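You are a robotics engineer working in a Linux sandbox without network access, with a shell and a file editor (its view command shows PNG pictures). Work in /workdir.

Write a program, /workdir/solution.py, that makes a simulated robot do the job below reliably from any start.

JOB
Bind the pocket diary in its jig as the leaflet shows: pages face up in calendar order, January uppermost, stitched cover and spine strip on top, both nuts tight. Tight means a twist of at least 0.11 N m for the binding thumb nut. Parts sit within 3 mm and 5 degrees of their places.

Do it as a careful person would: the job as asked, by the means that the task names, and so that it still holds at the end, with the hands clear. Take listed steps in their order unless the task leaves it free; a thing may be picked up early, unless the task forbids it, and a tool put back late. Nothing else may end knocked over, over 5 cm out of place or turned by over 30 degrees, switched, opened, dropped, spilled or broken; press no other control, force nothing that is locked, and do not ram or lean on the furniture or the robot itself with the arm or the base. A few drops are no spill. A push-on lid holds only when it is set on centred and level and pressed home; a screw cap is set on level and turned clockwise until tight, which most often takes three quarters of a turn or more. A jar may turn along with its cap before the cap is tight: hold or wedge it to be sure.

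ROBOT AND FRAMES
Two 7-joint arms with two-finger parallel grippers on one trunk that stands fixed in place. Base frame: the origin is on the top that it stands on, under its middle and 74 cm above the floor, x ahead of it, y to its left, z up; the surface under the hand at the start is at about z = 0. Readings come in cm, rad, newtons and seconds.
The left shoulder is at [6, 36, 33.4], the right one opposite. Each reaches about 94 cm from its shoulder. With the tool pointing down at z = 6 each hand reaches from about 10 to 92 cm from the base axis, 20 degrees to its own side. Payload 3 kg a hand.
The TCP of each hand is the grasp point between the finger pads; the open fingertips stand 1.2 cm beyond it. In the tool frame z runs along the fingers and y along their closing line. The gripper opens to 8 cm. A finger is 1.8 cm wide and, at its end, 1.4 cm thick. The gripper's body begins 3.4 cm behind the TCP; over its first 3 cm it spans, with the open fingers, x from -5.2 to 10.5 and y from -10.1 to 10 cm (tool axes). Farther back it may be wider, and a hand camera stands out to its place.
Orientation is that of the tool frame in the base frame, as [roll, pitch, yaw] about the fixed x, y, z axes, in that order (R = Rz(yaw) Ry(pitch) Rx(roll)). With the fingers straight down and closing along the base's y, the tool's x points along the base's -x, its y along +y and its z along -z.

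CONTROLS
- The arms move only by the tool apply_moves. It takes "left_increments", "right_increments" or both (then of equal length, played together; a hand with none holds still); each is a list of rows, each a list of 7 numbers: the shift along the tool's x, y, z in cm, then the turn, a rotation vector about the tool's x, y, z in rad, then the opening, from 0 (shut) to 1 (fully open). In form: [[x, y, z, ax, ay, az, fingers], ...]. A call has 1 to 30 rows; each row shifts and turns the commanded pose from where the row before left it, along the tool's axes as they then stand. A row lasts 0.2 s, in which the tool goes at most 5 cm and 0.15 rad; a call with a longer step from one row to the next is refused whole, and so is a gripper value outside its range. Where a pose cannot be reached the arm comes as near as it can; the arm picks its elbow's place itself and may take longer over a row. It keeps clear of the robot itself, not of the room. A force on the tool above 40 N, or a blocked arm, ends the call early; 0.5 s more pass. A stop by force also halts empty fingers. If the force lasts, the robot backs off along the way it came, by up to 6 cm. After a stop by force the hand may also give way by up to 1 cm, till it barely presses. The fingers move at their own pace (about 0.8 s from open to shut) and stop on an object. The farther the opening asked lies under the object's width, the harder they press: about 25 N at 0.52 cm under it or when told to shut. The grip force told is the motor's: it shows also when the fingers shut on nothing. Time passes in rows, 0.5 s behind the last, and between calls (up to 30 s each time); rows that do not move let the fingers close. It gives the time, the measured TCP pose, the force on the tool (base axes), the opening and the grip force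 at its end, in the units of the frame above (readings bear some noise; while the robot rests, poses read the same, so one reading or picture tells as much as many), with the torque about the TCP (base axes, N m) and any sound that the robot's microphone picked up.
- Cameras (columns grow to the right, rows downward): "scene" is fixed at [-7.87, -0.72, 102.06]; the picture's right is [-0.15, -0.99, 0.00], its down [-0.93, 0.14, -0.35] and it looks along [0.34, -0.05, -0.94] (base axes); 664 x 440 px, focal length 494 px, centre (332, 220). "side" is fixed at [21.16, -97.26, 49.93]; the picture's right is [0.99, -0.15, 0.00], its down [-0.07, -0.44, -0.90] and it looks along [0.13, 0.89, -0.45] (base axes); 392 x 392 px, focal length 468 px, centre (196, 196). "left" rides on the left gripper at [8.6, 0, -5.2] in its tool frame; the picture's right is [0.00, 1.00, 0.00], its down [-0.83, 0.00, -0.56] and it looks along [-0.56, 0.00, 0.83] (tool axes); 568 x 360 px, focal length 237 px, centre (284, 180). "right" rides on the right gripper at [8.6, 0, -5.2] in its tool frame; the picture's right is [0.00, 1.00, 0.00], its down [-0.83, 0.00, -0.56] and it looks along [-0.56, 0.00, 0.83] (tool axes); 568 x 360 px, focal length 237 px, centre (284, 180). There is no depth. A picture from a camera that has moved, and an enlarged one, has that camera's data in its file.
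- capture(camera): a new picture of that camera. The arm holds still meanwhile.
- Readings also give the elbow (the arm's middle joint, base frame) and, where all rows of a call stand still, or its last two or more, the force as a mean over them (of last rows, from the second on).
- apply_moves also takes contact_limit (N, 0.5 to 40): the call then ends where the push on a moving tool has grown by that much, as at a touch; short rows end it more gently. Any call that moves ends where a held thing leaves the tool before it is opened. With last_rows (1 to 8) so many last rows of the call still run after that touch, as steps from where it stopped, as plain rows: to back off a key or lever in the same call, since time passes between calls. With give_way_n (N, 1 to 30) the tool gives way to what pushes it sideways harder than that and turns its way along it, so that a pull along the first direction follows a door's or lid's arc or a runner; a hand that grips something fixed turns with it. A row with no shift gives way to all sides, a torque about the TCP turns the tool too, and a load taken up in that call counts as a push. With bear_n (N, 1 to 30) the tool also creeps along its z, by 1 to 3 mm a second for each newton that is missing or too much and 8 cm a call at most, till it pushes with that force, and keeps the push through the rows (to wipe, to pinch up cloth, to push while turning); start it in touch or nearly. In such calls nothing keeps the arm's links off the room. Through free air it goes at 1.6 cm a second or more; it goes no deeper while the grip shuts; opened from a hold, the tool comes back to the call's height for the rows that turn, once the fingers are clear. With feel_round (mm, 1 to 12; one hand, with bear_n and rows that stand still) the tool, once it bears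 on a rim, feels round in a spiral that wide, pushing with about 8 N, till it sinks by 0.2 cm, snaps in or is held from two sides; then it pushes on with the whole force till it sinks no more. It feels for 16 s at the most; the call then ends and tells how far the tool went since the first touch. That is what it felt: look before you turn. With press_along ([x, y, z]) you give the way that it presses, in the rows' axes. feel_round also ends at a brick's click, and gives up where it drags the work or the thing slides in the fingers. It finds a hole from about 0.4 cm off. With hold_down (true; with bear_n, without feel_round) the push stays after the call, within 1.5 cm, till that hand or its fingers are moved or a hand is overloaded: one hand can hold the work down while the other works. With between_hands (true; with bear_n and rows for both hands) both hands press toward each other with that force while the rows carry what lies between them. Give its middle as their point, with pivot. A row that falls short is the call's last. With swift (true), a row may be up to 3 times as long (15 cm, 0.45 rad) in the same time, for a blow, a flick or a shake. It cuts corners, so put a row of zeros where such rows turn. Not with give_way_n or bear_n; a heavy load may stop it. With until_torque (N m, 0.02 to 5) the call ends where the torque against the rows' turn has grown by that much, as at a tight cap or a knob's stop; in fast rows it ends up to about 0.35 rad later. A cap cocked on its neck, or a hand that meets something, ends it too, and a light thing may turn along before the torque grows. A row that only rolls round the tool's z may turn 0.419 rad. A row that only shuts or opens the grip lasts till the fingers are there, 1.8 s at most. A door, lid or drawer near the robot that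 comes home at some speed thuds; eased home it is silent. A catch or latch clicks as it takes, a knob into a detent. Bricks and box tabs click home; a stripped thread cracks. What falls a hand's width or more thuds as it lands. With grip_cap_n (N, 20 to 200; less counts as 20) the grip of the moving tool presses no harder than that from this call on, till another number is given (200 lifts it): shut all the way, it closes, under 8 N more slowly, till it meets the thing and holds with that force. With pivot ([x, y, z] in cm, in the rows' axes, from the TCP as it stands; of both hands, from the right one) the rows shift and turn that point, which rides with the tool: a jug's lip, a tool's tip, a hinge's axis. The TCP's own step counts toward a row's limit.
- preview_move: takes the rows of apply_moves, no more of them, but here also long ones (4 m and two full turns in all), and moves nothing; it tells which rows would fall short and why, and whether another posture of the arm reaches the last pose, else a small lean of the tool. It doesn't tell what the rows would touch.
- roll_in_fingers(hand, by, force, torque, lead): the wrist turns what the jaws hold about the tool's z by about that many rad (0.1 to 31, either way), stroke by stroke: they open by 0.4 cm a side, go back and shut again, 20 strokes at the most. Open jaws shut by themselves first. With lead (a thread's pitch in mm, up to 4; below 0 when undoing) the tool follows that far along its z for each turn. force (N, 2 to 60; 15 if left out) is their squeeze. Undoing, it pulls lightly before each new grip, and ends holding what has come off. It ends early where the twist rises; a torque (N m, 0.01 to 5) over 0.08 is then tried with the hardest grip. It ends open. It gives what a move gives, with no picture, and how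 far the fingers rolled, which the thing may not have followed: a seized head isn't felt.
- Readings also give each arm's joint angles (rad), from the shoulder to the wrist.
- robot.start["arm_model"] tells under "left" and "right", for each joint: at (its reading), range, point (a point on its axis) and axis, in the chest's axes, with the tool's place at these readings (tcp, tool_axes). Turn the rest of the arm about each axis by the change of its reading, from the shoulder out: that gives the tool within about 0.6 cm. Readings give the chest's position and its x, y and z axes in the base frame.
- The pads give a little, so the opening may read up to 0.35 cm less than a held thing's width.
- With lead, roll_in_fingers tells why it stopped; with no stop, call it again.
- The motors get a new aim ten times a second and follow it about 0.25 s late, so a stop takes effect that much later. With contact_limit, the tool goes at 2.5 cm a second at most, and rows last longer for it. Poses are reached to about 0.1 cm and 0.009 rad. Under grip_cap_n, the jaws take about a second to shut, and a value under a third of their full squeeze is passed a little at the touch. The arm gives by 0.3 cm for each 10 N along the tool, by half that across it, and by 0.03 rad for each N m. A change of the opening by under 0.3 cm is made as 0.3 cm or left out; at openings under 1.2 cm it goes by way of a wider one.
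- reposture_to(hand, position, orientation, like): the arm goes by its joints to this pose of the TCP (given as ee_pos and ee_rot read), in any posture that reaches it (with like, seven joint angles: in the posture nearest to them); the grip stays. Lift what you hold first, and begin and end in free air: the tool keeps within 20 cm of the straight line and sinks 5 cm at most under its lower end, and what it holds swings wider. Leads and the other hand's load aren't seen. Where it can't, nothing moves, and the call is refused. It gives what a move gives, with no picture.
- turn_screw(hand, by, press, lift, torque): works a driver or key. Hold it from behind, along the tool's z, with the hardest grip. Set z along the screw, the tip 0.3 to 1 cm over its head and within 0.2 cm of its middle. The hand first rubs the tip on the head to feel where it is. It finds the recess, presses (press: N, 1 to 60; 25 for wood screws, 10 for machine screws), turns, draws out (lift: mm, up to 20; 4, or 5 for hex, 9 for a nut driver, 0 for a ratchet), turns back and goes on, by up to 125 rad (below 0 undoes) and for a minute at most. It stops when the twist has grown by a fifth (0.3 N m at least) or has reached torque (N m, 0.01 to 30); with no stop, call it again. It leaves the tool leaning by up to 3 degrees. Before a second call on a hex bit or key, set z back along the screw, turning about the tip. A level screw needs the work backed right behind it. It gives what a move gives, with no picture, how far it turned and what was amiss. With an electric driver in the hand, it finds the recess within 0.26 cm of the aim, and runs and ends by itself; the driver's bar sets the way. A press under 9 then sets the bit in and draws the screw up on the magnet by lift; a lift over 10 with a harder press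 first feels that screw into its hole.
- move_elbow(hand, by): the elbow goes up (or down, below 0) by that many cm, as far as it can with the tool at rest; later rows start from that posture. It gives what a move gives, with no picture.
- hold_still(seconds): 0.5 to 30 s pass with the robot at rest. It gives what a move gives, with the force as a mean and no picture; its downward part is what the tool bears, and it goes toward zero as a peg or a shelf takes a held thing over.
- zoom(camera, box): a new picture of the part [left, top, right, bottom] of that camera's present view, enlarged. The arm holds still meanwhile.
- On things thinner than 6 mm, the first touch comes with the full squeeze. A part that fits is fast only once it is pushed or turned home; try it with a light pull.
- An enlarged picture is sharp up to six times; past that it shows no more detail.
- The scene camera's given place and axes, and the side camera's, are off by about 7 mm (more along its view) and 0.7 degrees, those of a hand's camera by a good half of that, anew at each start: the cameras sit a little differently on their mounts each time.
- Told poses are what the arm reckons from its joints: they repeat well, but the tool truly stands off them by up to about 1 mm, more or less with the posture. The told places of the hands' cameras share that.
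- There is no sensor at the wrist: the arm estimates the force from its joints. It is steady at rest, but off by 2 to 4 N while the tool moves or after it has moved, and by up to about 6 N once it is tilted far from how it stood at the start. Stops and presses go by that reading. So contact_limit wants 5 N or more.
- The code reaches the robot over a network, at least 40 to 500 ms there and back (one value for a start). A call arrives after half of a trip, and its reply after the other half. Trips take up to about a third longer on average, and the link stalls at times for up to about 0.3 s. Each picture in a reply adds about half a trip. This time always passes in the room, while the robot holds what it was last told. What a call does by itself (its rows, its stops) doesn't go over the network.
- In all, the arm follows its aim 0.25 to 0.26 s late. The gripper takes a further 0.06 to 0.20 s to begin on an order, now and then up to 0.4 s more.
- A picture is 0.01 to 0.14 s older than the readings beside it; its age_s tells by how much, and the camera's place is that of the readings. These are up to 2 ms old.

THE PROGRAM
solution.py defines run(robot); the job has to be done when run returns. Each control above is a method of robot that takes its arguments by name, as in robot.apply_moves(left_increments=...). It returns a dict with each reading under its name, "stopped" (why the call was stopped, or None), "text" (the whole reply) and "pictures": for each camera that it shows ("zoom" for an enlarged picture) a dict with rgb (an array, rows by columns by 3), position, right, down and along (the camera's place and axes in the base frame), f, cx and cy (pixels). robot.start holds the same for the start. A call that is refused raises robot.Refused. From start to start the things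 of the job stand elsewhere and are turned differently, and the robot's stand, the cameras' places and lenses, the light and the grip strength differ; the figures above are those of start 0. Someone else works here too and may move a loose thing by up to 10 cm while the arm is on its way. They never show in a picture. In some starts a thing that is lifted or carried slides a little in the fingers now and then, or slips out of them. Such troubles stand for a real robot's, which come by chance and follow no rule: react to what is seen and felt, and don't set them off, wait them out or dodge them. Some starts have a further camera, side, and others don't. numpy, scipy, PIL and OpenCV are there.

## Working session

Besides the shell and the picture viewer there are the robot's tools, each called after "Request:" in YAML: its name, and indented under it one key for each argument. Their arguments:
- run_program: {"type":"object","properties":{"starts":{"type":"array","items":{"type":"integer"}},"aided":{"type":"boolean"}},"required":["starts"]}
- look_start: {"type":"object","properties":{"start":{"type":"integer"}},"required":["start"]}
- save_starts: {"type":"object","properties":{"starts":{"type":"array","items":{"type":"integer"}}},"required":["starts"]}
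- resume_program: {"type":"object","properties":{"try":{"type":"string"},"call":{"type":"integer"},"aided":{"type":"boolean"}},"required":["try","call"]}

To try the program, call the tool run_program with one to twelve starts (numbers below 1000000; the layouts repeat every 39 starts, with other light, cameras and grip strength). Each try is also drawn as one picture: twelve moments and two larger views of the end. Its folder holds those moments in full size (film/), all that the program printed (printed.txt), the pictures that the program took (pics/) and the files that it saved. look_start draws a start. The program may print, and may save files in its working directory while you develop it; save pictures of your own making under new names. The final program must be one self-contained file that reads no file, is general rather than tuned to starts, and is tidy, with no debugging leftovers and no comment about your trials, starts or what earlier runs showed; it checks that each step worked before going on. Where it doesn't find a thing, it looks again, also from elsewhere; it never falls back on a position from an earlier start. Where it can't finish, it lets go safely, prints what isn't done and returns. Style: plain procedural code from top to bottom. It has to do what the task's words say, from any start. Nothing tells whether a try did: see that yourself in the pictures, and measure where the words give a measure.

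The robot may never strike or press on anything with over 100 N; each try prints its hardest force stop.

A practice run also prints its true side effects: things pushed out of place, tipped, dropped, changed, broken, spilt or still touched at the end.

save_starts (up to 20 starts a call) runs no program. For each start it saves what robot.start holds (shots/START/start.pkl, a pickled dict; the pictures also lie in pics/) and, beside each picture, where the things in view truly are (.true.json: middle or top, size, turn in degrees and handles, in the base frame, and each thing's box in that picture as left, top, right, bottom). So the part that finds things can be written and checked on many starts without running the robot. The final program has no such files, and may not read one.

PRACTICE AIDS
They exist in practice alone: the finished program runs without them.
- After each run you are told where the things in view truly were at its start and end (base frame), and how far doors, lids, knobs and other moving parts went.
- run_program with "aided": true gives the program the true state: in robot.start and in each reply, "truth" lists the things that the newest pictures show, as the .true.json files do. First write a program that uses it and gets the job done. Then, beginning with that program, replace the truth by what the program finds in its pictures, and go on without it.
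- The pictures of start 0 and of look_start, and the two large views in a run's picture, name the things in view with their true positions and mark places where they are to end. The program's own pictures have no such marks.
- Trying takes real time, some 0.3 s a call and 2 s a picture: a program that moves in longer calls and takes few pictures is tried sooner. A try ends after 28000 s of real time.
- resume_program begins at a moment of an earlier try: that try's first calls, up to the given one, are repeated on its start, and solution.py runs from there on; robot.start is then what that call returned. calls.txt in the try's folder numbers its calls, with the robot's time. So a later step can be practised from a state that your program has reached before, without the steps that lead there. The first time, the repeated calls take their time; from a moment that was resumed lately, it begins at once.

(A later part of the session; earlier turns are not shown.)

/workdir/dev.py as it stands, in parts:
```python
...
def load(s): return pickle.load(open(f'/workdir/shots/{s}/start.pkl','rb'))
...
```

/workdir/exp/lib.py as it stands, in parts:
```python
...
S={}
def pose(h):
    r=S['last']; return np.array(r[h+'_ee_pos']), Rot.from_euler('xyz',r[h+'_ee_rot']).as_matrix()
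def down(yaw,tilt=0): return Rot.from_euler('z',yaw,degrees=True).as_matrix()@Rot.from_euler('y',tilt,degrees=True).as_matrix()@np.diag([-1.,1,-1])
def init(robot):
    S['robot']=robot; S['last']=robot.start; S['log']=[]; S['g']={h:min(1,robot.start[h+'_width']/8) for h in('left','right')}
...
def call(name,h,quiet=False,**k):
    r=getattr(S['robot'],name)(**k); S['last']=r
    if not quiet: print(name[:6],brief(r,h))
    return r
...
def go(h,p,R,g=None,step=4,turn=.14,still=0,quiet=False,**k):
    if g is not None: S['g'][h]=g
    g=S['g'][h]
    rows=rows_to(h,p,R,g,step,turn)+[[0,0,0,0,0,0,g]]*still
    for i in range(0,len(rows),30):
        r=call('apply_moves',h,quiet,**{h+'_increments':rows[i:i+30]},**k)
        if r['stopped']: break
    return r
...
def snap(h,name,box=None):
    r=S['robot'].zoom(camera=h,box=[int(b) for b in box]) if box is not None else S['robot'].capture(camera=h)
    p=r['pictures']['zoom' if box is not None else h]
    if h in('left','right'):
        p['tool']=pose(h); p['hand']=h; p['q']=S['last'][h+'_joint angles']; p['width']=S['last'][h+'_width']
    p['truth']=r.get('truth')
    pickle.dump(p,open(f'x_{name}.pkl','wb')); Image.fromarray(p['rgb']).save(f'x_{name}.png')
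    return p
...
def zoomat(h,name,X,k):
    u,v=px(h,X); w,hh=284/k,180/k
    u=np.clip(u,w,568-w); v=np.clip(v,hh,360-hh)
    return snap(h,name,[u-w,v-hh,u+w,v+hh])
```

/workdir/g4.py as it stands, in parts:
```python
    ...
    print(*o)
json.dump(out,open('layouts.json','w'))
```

View /workdir/view/a.png

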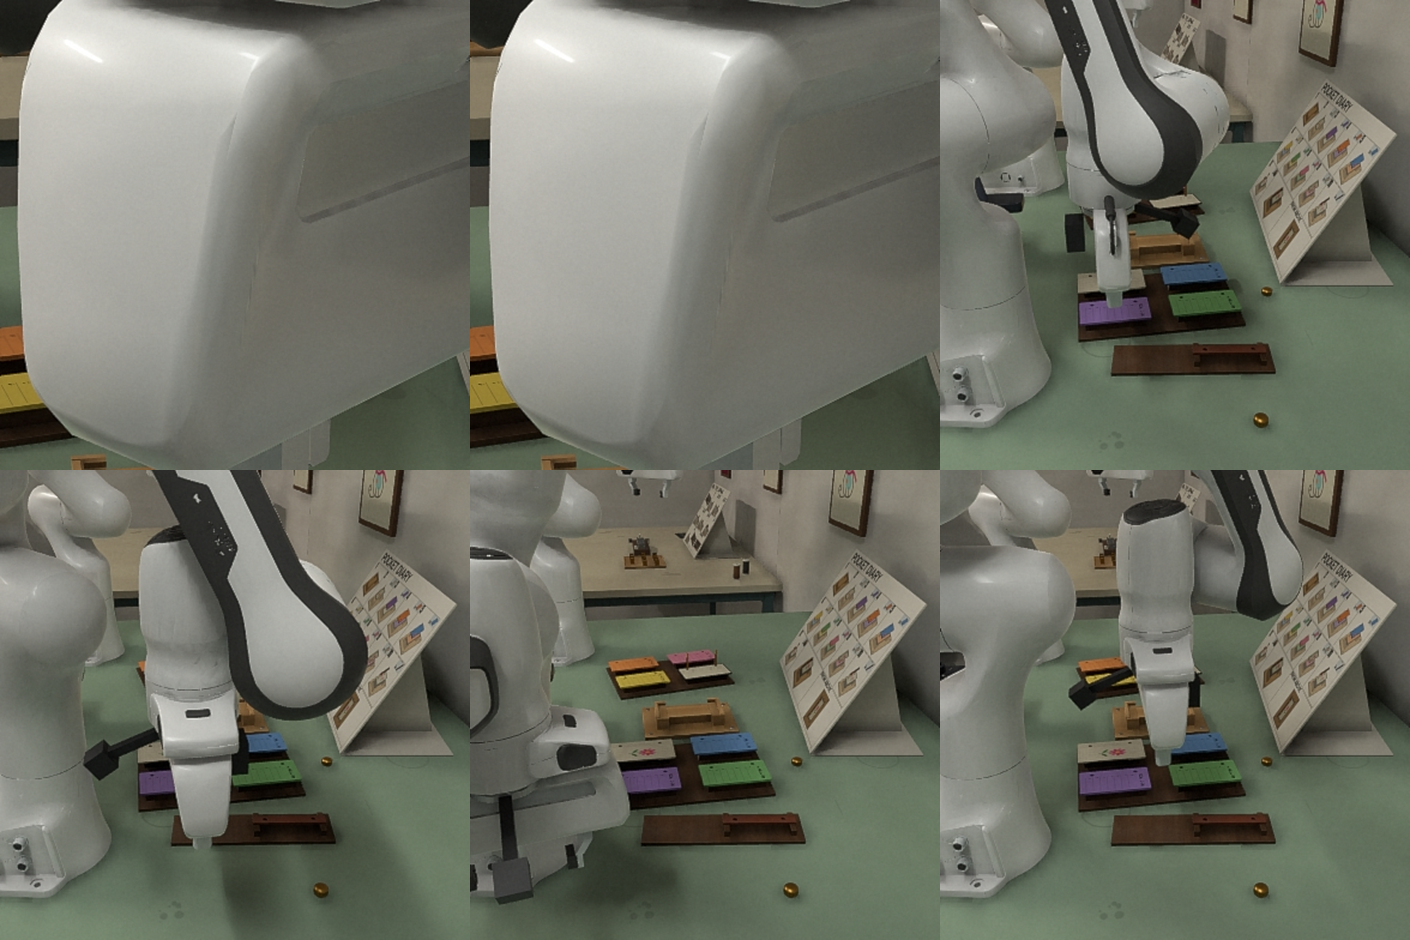

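```bash
cd /workdir; python3 - <<'E'
import json,numpy as np
L=json.load(open('layouts.json')); hard=[]
for s,d in L.items():
    for n,c,y in d['things']:
        dl,dr=np.hypot(c[0]-6,c[1]-36),np.hypot(c[0]-6,c[1]+36)
        if (min(dl,dr)<25 and max(dl,dr)>68) or min(dl,dr)<17 or (c[0]<14 and 'nut' in n): hard.append((int(s),n[:4],c,y+90,d['jig'][0]))
print(len(hard))
open('exp/e5.py','w').write('HARD='+repr(hard)+'''
BASE={'left':np.array([6,36.]),'right':np.array([6,-36.])}; SG={'left':-1,'right':1}
def az(h,p): return np.degrees(np.arctan2(p[1]-BASE[h][1],p[0]-BASE[h][0]))
def unwrap(h,p,yaw): return az(h,p)+SG[h]*((SG[h]*(yaw-az(h,p))+135)%360-135)
def route(h,a,b,step=12,turn=60):
    a=np.array(a,float);b=np.array(b,float); n=int(max(np.linalg.norm(b[:3]-a[:3])/step,abs(b[3]-a[3])/turn))+1
    ra,rb=[np.linalg.norm(v[:2]-BASE[h]) for v in(a,b)]; out=[]
    for i in range(1,n+1):
        v=a+(b-a)*i/n; r=np.linalg.norm(v[:2]-BASE[h]); least=min(34,ra+(rb-ra)*i/n+10*np.sin(np.pi*i/n)) if min(ra,rb)>0 else 0
        if r<least: v[:2]=BASE[h]+(v[:2]-BASE[h])*least/r
        out.append(v)
    return out
def chain(h,way):
    p0,R0=pose(h); rows=[]; a=[*p0,-SG[h]*75,0]
    for w in way:
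        w=[*w[:3],unwrap(h,w,w[3]),w[4]]
        for v in route(h,a,w,18,90):
            p,R=v[:3],down(v[3],v[4]); rows.append([float(x) for x in list(R0.T@(p-p0))+list(Rot.from_matrix(R0.T@R).as_rotvec())+[1]]); p0,R0=p,R
        a=w
    try: return S['robot'].preview_move(**{h+'_increments':rows})['text']
    except S['robot'].Refused as e: return str(e)
def run(robot):
    init(robot)
    for h in('left','right'):
        sg=-SG[h]
        r=call('reposture_to',h,hand=h,position=[19,sg*84,36],orientation=[float(v) for v in Rot.from_matrix(down(sg*75)).as_euler('xyz')],like=[-1.3,0,0,2.1,0,1.1,0]); print(r[h+'_joint angles'])
    snap('scene','scene')
    for s,n,c,y,J in HARD:
        out=[]
        for h in('left','right'):
            r=np.linalg.norm(np.array(c[:2])-BASE[h])
            if r>84: continue
            for tilt in(0,15,28,40):
                ok=[]
                for yaw in(range(-180,180,45) if n=='bind' else(y,y+180)):
                    if n!='bind' and tilt==40: continue
                    z=c[2]+.8; R=down(yaw,tilt); up=np.array(c[:2]+[z])-R[:,2]*6
                    out_=BASE[h]+(up[:2]-BASE[h])*max(1,38/np.linalg.norm(up[:2]-BASE[h])) if r<36 else up[:2]+[12,0]
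                    t=chain(h,[[*out_,14,yaw,tilt],[*up,yaw,tilt],[*c[:2],z,yaw,tilt],[*up,yaw,tilt],[*out_,10,yaw,tilt]])
                    if 'every row' in t: ok.append(int(yaw))
                out.append(f'{h[0]}{tilt}:{ok}' if ok else '')
                if len(ok)>2 or(ok and n!='bind'): break
        print(s,n,c,*[o for o in out if o])
    h='left'
    go(h,[40,36,25],down(0));go(h,[35,14,12],down(0))
    for i in range(14):
        d=[0,0,.02,.02,.02,.02,.02,.02,.02,-.02,-.02,-.02,-.02,-.02][i]
        call('apply_moves',h,left_increments=[[0,d,0,0,0,0,1]])
        p=zoomat(h,'s%d'%i,[34,15.4,5],6); print('   cam',p['position'],p['right'],p['along'])
''')
E
cat exp/lib.py exp/e5.py > solution.py
```

```text
60
```

Request:
run_program:
  starts: [0]
  aided: true

```text
start 0: the program ran to its end; ended at 537 s after 1795 calls; force stops 0; side effects: none; picture: runs/008_start0/film.png
truly, at the start (base frame, cm): back cover middle [37.4, 14.1, 4.1], turned -80.0 degrees; purple page block middle [22.3, -26.4, 2.2], turned -89.0 degrees; orange page block middle [22.2, 20.5, 2.2], turned -80.0 degrees; blue page block middle [35.9, -17.2, 2.2], turned -89.0 degrees; yellow page block middle [23.9, 11.6, 2.2], turned -80.0 degrees; green page block middle [36.1, -26.2, 2.2], turned -89.0 degrees; pink page block middle [35.8, 23.0, 2.2], turned -80.0 degrees; stitched front cover middle [22.1, -17.4, 2.2], turned -89.0 degrees; spine strip middle [37.3, -37.5, 1.8], turned -97.0 degrees; binding thumb nut middle [47.4, -21.9, 0.6], turned -172.0 degrees; binding thumb nut middle [38.3, -49.5, 0.6], turned -27.0 degrees; strip rest middle [32.3, -36.9, 0.8], turned -97.0 degrees; leaflet middle [63.0, -0.4, 13.3], turned -98.0 degrees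; gathering board middle [29.1, -21.8, 1.0], turned -89.0 degrees; cotton reel middle [67.6, -55.0, 2.8], turned -90.0 degrees; cotton reel middle [62.6, -62.0, 2.8], turned -90.0 degrees
truly, at the end (base frame, cm): back cover middle [37.4, 14.1, 4.1], turned -80.0 degrees; purple page block middle [22.3, -26.4, 2.2], turned -89.0 degrees; orange page block middle [22.2, 20.5, 2.2], turned -80.0 degrees; blue page block middle [35.9, -17.2, 2.2], turned -89.0 degrees; yellow page block middle [23.9, 11.6, 2.2], turned -80.0 degrees; green page block middle [36.1, -26.2, 2.2], turned -89.0 degrees; pink page block middle [35.8, 23.0, 2.2], turned -80.0 degrees; stitched front cover middle [22.1, -17.4, 2.2], turned -89.0 degrees; spine strip middle [37.3, -37.5, 1.8], turned -97.0 degrees; binding thumb nut middle [47.4, -21.9, 0.6], turned -172.0 degrees; binding thumb nut middle [38.3, -49.5, 0.6], turned -27.0 degrees; gathering board middle [29.8, 17.2, 1.0], turned -80.0 degrees; leaflet middle [63.0, -0.4, 13.3], turned -98.0 degrees; gathering board middle [29.1, -21.8, 1.0], turned -89.0 degrees
4 -8.262e-01]
apply_ t=519.2 left p=[34.94 14.03 11.97] e=[ 0.21  0.11 -0.32] F=[1.2, 0.7, 0.8] T=[-0.07, 0.12, -0.03] w=8.0 gf=0.0 [] 
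   cam [26.34 14.08 17.3 ] [0.0052 1.     0.0033] [ 5.634e-01 -2.000e-04 -8.262e-01]
apply_ t=520.7 left p=[34.94 14.03 11.97] e=[ 0.21  0.11 -0.32] F=[1.2, 0.6, 0.8] T=[-0.06, 0.11, -0.01] w=8.0 gf=0.1 [] 
   cam [26.34 14.08 17.3 ] [0.0052 1.     0.0033] [ 5.634e-01 -2.000e-04 -8.262e-01]
apply_ t=522.2 left p=[34.95 14.1  11.96] e=[ 0.21  0.11 -0.32] F=[1.1, 0.1, 0.5] T=[0.01, 0.1, 0.0] w=8.0 gf=0.1 [] 
   cam [26.35 14.13 17.28] [0.0054 1.     0.0033] [ 5.633e-01 -3.000e-04 -8.262e-01]
apply_ t=523.8 left p=[34.96 14.09 11.96] e=[ 0.21  0.11 -0.32] F=[1.1, 0.4, 0.7] T=[-0.02, 0.08, -0.02] w=8.0 gf=0.0 [] 
   cam [26.35 14.13 17.28] [0.0053 1.     0.0033] [ 5.632e-01 -3.000e-04 -8.263e-01]
apply_ t=525.5 left p=[34.96 14.09 11.96] e=[ 0.21  0.11 -0.32] F=[1.2, 0.5, 0.6] T=[-0.03, 0.09, -0.02] w=8.0 gf=0.0 [] 
   cam [26.35 14.13 17.28] [0.0053 1.     0.0033] [ 5.632e-01 -3.000e-04 -8.263e-01]
apply_ t=527.0 left p=[34.96 14.09 11.96] e=[ 0.21  0.11 -0.32] F=[1.2, 0.4, 0.7] T=[-0.03, 0.09, -0.02] w=8.0 gf=0.1 [] 
   cam [26.35 14.13 17.28] [0.0053 1.     0.0033] [ 5.632e-01 -3.000e-04 -8.263e-01]
apply_ t=528.5 left p=[34.98 14.21 11.96] e=[ 0.21  0.11 -0.32] F=[1.3, 0.5, -0.1] T=[-0.05, 0.05, -0.02] w=8.0 gf=0.0 [] 
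   cam [26.37 14.23 17.29] [0.0052 1.     0.0034] [ 5.632e-01 -1.000e-04 -8.264e-01]
apply_ t=530.1 left p=[34.98 14.21 11.96] e=[ 0.21  0.11 -0.32] F=[1.1, 0.6, -0.3] T=[-0.07, 0.02, -0.01] w=8.0 gf=0.0 [] 
   cam [26.37 14.23 17.29] [0.0052 1.     0.0034] [ 5.632e-01 -1.000e-04 -8.264e-01]
apply_ t=531.7 left p=[34.99 14.21 11.96] e=[ 0.21  0.11 -0.32] F=[1.0, 0.6, -0.3] T=[-0.05, 0.02, -0.02] w=8.0 gf=0.1 [] 
   cam [26.37 14.23 17.29] [0.0052 1.     0.0034] [ 5.632e-01 -1.000e-04 -8.264e-01]
apply_ t=533.2 left p=[34.97 14.11 11.96] e=[ 0.21  0.11 -0.32] F=[1.7, 0.8, -0.4] T=[-0.08, 0.12, -0.05] w=8.0 gf=0.1 [] 
   cam [26.36 14.14 17.31] [0.0051 1.     0.003 ] [ 5.633e-01 -4.000e-04 -8.263e-01]
apply_ t=534.7 left p=[34.97 14.11 11.96] e=[ 0.21  0.11 -0.32] F=[1.7, 0.8, -0.4] T=[-0.09, 0.12, -0.03] w=8.0 gf=0.1 [] 
   cam [26.36 14.14 17.31] [0.0051 1.     0.003 ] [ 5.633e-01 -4.000e-04 -8.263e-01]
apply_ t=536.2 left p=[34.97 14.11 11.96] e=[ 0.21  0.11 -0.32] F=[1.6, 0.9, -0.3] T=[-0.11, 0.14, -0.03] w=8.0 gf=0.2 [] 
   cam [26.36 14.14 17.31] [0.0051 1.     0.003 ] [ 5.633e-01 -4.000e-04 -8.263e-01]
```

```bash
cd /workdir; cat runs/008_start0/printed.txt | cut -c1-260 | head -100; ls runs/008_start0; cat exp/lib.py
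```

```text
repost t=3.5 left p=[18.94 84.03 35.98] e=[2.000e-02 0.000e+00 7.509e+01] F=[0.7, 1.3, -0.1] T=[-0.07, 0.05, -0.05] w=8.0 gf=0.1 [] 
[-1.306, -0.171, -0.002, 2.192, -0.002, 1.121, 0.003]
repost t=6.8 right p=[ 18.94 -84.    35.99] e=[  0.09  -0.11 -74.92] F=[0.1, -0.8, 1.2] T=[0.21, -0.09, 0.02] w=8.0 gf=0.0 [] 
[-1.309, -0.173, 0.002, 2.192, 0.003, 1.119, -0.003]
1 purp [22.1, -38.6, 2.2]
2 bind [6.2, -12.9, 0.6] l0:[-180, -135, -90, -45, 90, 135] r28:[0] r40:[0]
2 bind [21.8, -36.8, 0.6] l28:[45] l40:[45] r28:[-45, 45] r40:[-45, 0, 45]
3 oran [28.4, 40.4, 2.2] l15:[6]
3 yell [29.3, 31.4, 2.2] l15:[6, 186] r0:[6, 186]
4 oran [18.6, 25.3, 2.2] l28:[17] r28:[17]
4 bind [9.4, -23.1, 0.6]
5 bind [28.9, -35.1, 0.6] l0:[-180, -135, -90, -45, 0, 90, 135] r15:[-45, 0, 45]
5 bind [12.6, -2.4, 0.6] l0:[-180, -135, -45, 135] r0:[-180, -135, 45, 135]
6 bind [16.9, -33.8, 0.6]
7 oran [26.1, 29.3, 2.2] l15:[16] r0:[16, 196]
7 bind [27.6, -36.2, 1.2] l15:[45, 90] l28:[45, 90] l40:[45, 90] r15:[-45, 0, 45]
8 bind [28.8, -37.3, 0.6] l15:[45, 90] l28:[45, 90] l40:[45, 90] r15:[-45, 0, 45]
8 bind [23.7, -33.6, 0.6] l15:[45] l28:[45] l40:[45] r28:[-45, 0, 45]
10 bind [22.3, -35.5, 0.6] l28:[45] l40:[45] r28:[-45, 45] r40:[-45, 0, 45]
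10 bind [12.9, -1.6, 0.6] l0:[-180, -135, -45, 135] r0:[-180, -135, 45, 135]
11 oran [28.0, 28.8, 2.2] l15:[12] r0:[12, 192]
12 oran [26.5, 30.2, 2.2] l15:[-4, 176] r0:[-4, 176]
12 bind [16.6, -24.8, 0.6] l28:[0, 90] l40:[0, 45, 90] r28:[0] r40:[0, 45, 90]
13 purp [29.2, -28.5, 2.2] l0:[0, 180] r15:[0, 180]
13 bind [4.7, -19.7, 0.6] l0:[-90] l40:[90] r40:[45]
14 oran [10.1, 22.3, 2.2]
14 bind [8.7, -19.7, 0.6] l0:[-90] l28:[45, 135] l40:[45, 90] r28:[45] r40:[45]
14 bind [11.2, -24.1, 0.6]
16 oran [29.9, 39.1, 2.2] l15:[-28]
16 yell [25.8, 31.1, 2.2] l15:[-28] r0:[152]
16 bind [26.8, -30.3, 0.6] l0:[-180, -135, -90, -45, 0, 90, 135] r15:[-180, -45, 0, 45]
17 bind [13.4, -2.5, 0.6] l0:[-180, -135, -90, -45, 90, 135] r0:[-180, -135, -90, 45, 90, 135]
18 oran [22.5, 30.9, 2.2] l28:[2] r28:[2]
18 bind [20.1, -28.3, 0.6] l40:[0, 45] r40:[0, 45]
19 oran [23.2, 31.1, 2.2] l28:[-5] r28:[-5]
20 bind [6.2, -22.6, 0.6]
21 bind [29.1, -43.3, 0.9] l15:[90] l28:[90] l40:[90] r15:[-90, -45, 0, 45, 135]
22 bind [21.1, -50.5, 0.6] r15:[-90, -45, 0]
23 bind [28.5, -40.0, 0.6] l15:[90] l28:[45, 90] l40:[45, 90] r15:[-90, -45, 0, 45, 135]
23 bind [2.4, -21.4, 0.6]
24 bind [13.2, -18.1, 0.6] l0:[-135, -90] l15:[0, 45, 90, 135] r15:[45] r28:[0, 45, 90]
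25 oran [27.3, 30.0, 2.2] l15:[-12] r0:[-12, 168]
25 bind [8.8, -20.6, 0.6] l40:[45, 90] r40:[45]
27 yell [26.9, 35.1, 2.2] l15:[-25] r15:[-25]
27 bind [6.6, -15.4, 0.6] l0:[-180, -135, -90, -45, 135] r28:[0, 45] r40:[0, 45]
28 purp [23.2, -45.2, 2.2] r15:[-7]
28 stit [24.3, -36.3, 2.2] r28:[-7]
28 bind [14.0, -52.7, 0.6] r28:[-90, -45, 0]
29 purp [24.0, -49.2, 2.2] r15:[3]
29 stit [23.6, -40.3, 2.2] r28:[3]
29 bind [10.2, -55.7, 0.6] r15:[-45, 90] r28:[-135, -90, -45, 0]
30 bind [8.4, -1.6, 0.6] l0:[-45, 135] l15:[-45] l28:[-45, 0] l40:[-45, 0] r0:[135] r28:[-45, 0] r40:[-45, 0]
31 bind [11.1, -24.5, 0.6]
31 bind [28.0, -34.1, 0.6] l0:[-180, -135, -90, -45, 0, 90, 135] r15:[-45, 0, 45]
32 oran [25.5, 33.4, 2.2] l28:[27] r0:[207]
32 bind [28.2, -29.6, 0.6] l0:[-180, -135, -90, -45, 0, 45, 90, 135] r15:[-180, -45, 0, 45, 90]
33 purp [25.4, -47.9, 2.2] r15:[-3]
33 stit [25.8, -39.0, 2.2] r15:[-3]
33 bind [11.9, -54.1, 0.6] r15:[-90, -45] r28:[-90, -45, 0]
34 bind [26.5, -31.5, 0.9] l0:[-180, -135, -90, -45, 90, 135] r15:[-180, -45, 0, 45]
36 oran [28.9, 34.0, 2.2] l15:[-30] r0:[150]
36 bind [27.8, -33.9, 0.9] l0:[-180, -135, -90, -45, 0, 90, 135] r15:[-45, 0, 45]
37 oran [27.4, 28.6, 2.2] l15:[13] r0:[13, 193]
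37 bind [10.5, 0.0, 0.6] l0:[-180, -135, -45, 135] r0:[-180, -135, 45, 135]
apply_ t=512.9 left p=[39.94 35.98 25.11] e=[-0.21 -0.11  0.15] F=[-0.6, 1.3, -0.5] T=[-0.14, -0.05, -0.07] w=8.0 gf=0.0 [] 
apply_ t=515.1 left p=[34.93 14.08 12.  ] e=[ 0.49  0.   -0.21] F=[0.7, 0.2, 1.1] T=[-0.04, 0.05, 0.02] w=8.0 gf=0.0 [] 
apply_ t=516.1 left p=[34.95 14.09 11.97] e=[ 0.21  0.11 -0.32] F=[0.8, 0.3, 1.1] T=[-0.03, 0.08, 0.02] w=8.0 gf=0.1 [] 
   cam [26.35 14.13 17.31] [0.0056 1.     0.0029] [ 5.633e-01 -7.000e-04 -8.263e-01]
apply_ t=517.6 left p=[34.95 14.03 11.97] e=[ 0.21  0.11 -0.32] F=[1.2, 0.7, 0.7] T=[-0.07, 0.12, -0.02] w=8.0 gf=0.1 [] 
   cam [26.34 14.08 17.3 ] [0.0052 1.     0.0033] [ 5.634e-01 -2.000e-04 -8.262e-01]
apply_ t=519.2 left p=[34.94 14.03 11.97] e=[ 0.21  0.11 -0.32] F=[1.2, 0.7, 0.8] T=[-0.07, 0.12, -0.03] w=8.0 gf=0.0 [] 
   cam [26.34 14.08 17.3 ] [0.0052 1.     0.0033] [ 5.634e-01 -2.000e-04 -8.262e-01]
apply_ t=520.7 left p=[34.94 14.03 11.97] e=[ 0.21  0.11 -0.32] F=[1.2, 0.6, 0.8] T=[-0.06, 0.11, -0.01] w=8.0 gf=0.1 [] 
   cam [26.34 14.08 17.3 ] [0.0052 1.     0.0033] [ 5.634e-01 -2.000e-04 -8.262e-01]
apply_ t=522.2 left p=[34.95 14.1  11.96] e=[ 0.21  0.11 -0.32] F=[1.1, 0.1, 0.5] T=[0.01, 0.1, 0.0] w=8.0 gf=0.1 [] 
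   cam [26.35 14.13 17.28] [0.0054 1.     0.0033] [ 5.633e-01 -3.000e-04 -8.262e-01]
apply_ t=523.8 left p=[34.96 14.09 11.96] e=[ 0.21  0.11 -0.32] F=[1.1, 0.4, 0.7] T=[-0.02, 0.08, -0.02] w=8.0 gf=0.0 [] 
   cam [26.35 14.13 17.28] [0.0053 1.     0.0033] [ 5.632e-01 -3.000e-04 -8.263e-01]
apply_ t=525.5 left p=[34.96 14.09 11.96] e=[ 0.21  0.11 -0.32] F=[1.2, 0.5, 0.6] T=[-0.03, 0.09, -0.02] w=8.0 gf=0.0 [] 
   cam [26.35 14.13 17.28] [0.0053 1.     0.0033] [ 5.632e-01 -3.000e-04 -8.263e-01]
apply_ t=527.0 left p=[34.96 14.09 11.96] e=[ 0.21  0.11 -0.32] F=[1.2, 0.4, 0.7] T=[-0.03, 0.09, -0.02] w=8.0 gf=0.1 [] 
   cam [26.35 14.13 17.28] [0.0053 1.     0.0033] [ 5.632e-01 -3.000e-04 -8.263e-01]
apply_ t=528.5 left p=[34.98 14.21 11.96] e=[ 0.21  0.11 -0.32] F=[1.3, 0.5, -0.1] T=[-0.05, 0.05, -0.02] w=8.0 gf=0.0 [] 
   cam [26.37 14.23 17.29] [0.0052 1.     0.0034] [ 5.632e-01 -1.000e-04 -8.264e-01]
apply_ t=530.1 left p=[34.98 14.21 11.96] e=[ 0.21  0.11 -0.32] F=[1.1, 0.6, -0.3] T=[-0.07, 0.02, -0.01] w=8.0 gf=0.0 [] 
   cam [26.37 14.23 17.29] [0.0052 1.     0.0034] [ 5.632e-01 -1.000e-04 -8.264e-01]
apply_ t=531.7 left p=[34.99 14.21 11.96] e=[ 0.21  0.11 -0.32] F=[1.0, 0.6, -0.3] T=[-0.05, 0.02, -0.02] w=8.0 gf=0.1 [] 
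   cam [26.37 14.23 17.29] [0.0052 1.     0.0034] [ 5.632e-01 -1.000e-04 -8.264e-01]
apply_ t=533.2 left p=[34.97 14.11 11.96] e=[ 0.21  0.11 -0.32] F=[1.7, 0.8, -0.4] T=[-0.08, 0.12, -0.05] w=8.0 gf=0.1 [] 
   cam [26.36 14.14 17.31] [0.0051 1.     0.003 ] [ 5.633e-01 -4.000e-04 -8.263e-01]
apply_ t=534.7 left p=[34.97 14.11 11.96] e=[ 0.21  0.11 -0.32] F=[1.7, 0.8, -0.4] T=[-0.09, 0.12, -0.03] w=8.0 gf=0.1 [] 
   cam [26.36 14.14 17.31] [0.0051 1.     0.003 ] [ 5.633e-01 -4.000e-04 -8.263e-01]
apply_ t=536.2 left p=[34.97 14.11 11.96] e=[ 0.21  0.11 -0.32] F=[1.6, 0.9, -0.3] T=[-0.11, 0.14, -0.03] w=8.0 gf=0.2 [] 
   cam [26.36 14.14 17.31] [0.0051 1.     0.003 ] [ 5.633e-01 -4.000e-04 -8.263e-01]
calls.txt
film
film.png
pics
printed.txt
solution.py
x_s0.pkl
x_s0.png
x_s1.pkl
x_s1.png
x_s10.pkl
x_s10.png
x_s11.pkl
x_s11.png
x_s12.pkl
x_s12.png
x_s13.pkl
x_s13.png
x_s2.pkl
x_s2.png
x_s3.pkl
x_s3.png
x_s4.pkl
x_s4.png
x_s5.pkl
x_s5.png
x_s6.pkl
x_s6.png
x_s7.pkl
x_s7.png
x_s8.pkl
x_s8.png
x_s9.pkl
x_s9.png
x_scene.pkl
x_scene.png
import numpy as np, pickle, cv2
from scipy.spatial.transform import Rotation as Rot
from PIL import Image
S={}
def pose(h):
    r=S['last']; return np.array(r[h+'_ee_pos']), Rot.from_euler('xyz',r[h+'_ee_rot']).as_matrix()
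def down(yaw,tilt=0): return Rot.from_euler('z',yaw,degrees=True).as_matrix()@Rot.from_euler('y',tilt,degrees=True).as_matrix()@np.diag([-1.,1,-1])
def init(robot):
    S['robot']=robot; S['last']=robot.start; S['log']=[]; S['g']={h:min(1,robot.start[h+'_width']/8) for h in('left','right')}
def brief(r,h):
    p,R=pose(h); e=Rot.from_matrix(R@np.diag([-1.,1,-1])).as_euler('xyz',degrees=True)
    extra=[l for l in r['text'].split('\n') if not l.startswith(('left_','right_','chest','clock')) and 'joints allow' not in l]
    return f"t={r['clock']} {h} p={p} e={e.round(2)} F={r[h+'_force']} T={r[h+'_wrist_torque']} w={r[h+'_width']} gf={r[h+'_gripper_force']} {extra} {r['stopped'] or ''}"
def call(name,h,quiet=False,**k):
    r=getattr(S['robot'],name)(**k); S['last']=r
    if not quiet: print(name[:6],brief(r,h))
    return r
def rows_to(h,p,R,g,step=4,turn=.14,n=None):
    p0,R0=pose(h); p=np.array(p,float)
    rv=Rot.from_matrix(R0.T@R).as_rotvec()
    n=n or int(max(np.linalg.norm(p-p0)/step,np.linalg.norm(rv)/turn))+1
    rows=[];Rc=R0
    for i in range(n):
        rows.append([float(v) for v in list(Rc.T@(p-p0)/n)+list(rv/n)+[g]]); Rc=Rc@Rot.from_rotvec(rv/n).as_matrix()
    return rows
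def go(h,p,R,g=None,step=4,turn=.14,still=0,quiet=False,**k):
    if g is not None: S['g'][h]=g
    g=S['g'][h]
    rows=rows_to(h,p,R,g,step,turn)+[[0,0,0,0,0,0,g]]*still
    for i in range(0,len(rows),30):
        r=call('apply_moves',h,quiet,**{h+'_increments':rows[i:i+30]},**k)
        if r['stopped']: break
    return r
def grip(h,g,n=1,**k):
    S['g'][h]=g
    return call('apply_moves',h,**{h+'_increments':[[0,0,0,0,0,0,g]]*n},**k)
def snap(h,name,box=None):
    r=S['robot'].zoom(camera=h,box=[int(b) for b in box]) if box is not None else S['robot'].capture(camera=h)
    p=r['pictures']['zoom' if box is not None else h]
    if h in('left','right'):
        p['tool']=pose(h); p['hand']=h; p['q']=S['last'][h+'_joint angles']; p['width']=S['last'][h+'_width']
    p['truth']=r.get('truth')
    pickle.dump(p,open(f'x_{name}.pkl','wb')); Image.fromarray(p['rgb']).save(f'x_{name}.png')
    return p
CAMP=np.array([8.65,0,-5.27]); CAMR=np.array([[0,1,0],[-.8269,0,-.5624],[-.5624,0,.8269]])
def px(h,X):
    p,R=pose(h); d=CAMR@(R.T@(np.array(X)-p)-CAMP); return np.array([284+236.9*d[0]/d[2],180+236.9*d[1]/d[2]])
def zoomat(h,name,X,k):
    u,v=px(h,X); w,hh=284/k,180/k
    u=np.clip(u,w,568-w); v=np.clip(v,hh,360-hh)
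    return snap(h,name,[u-w,v-hh,u+w,v+hh])
```

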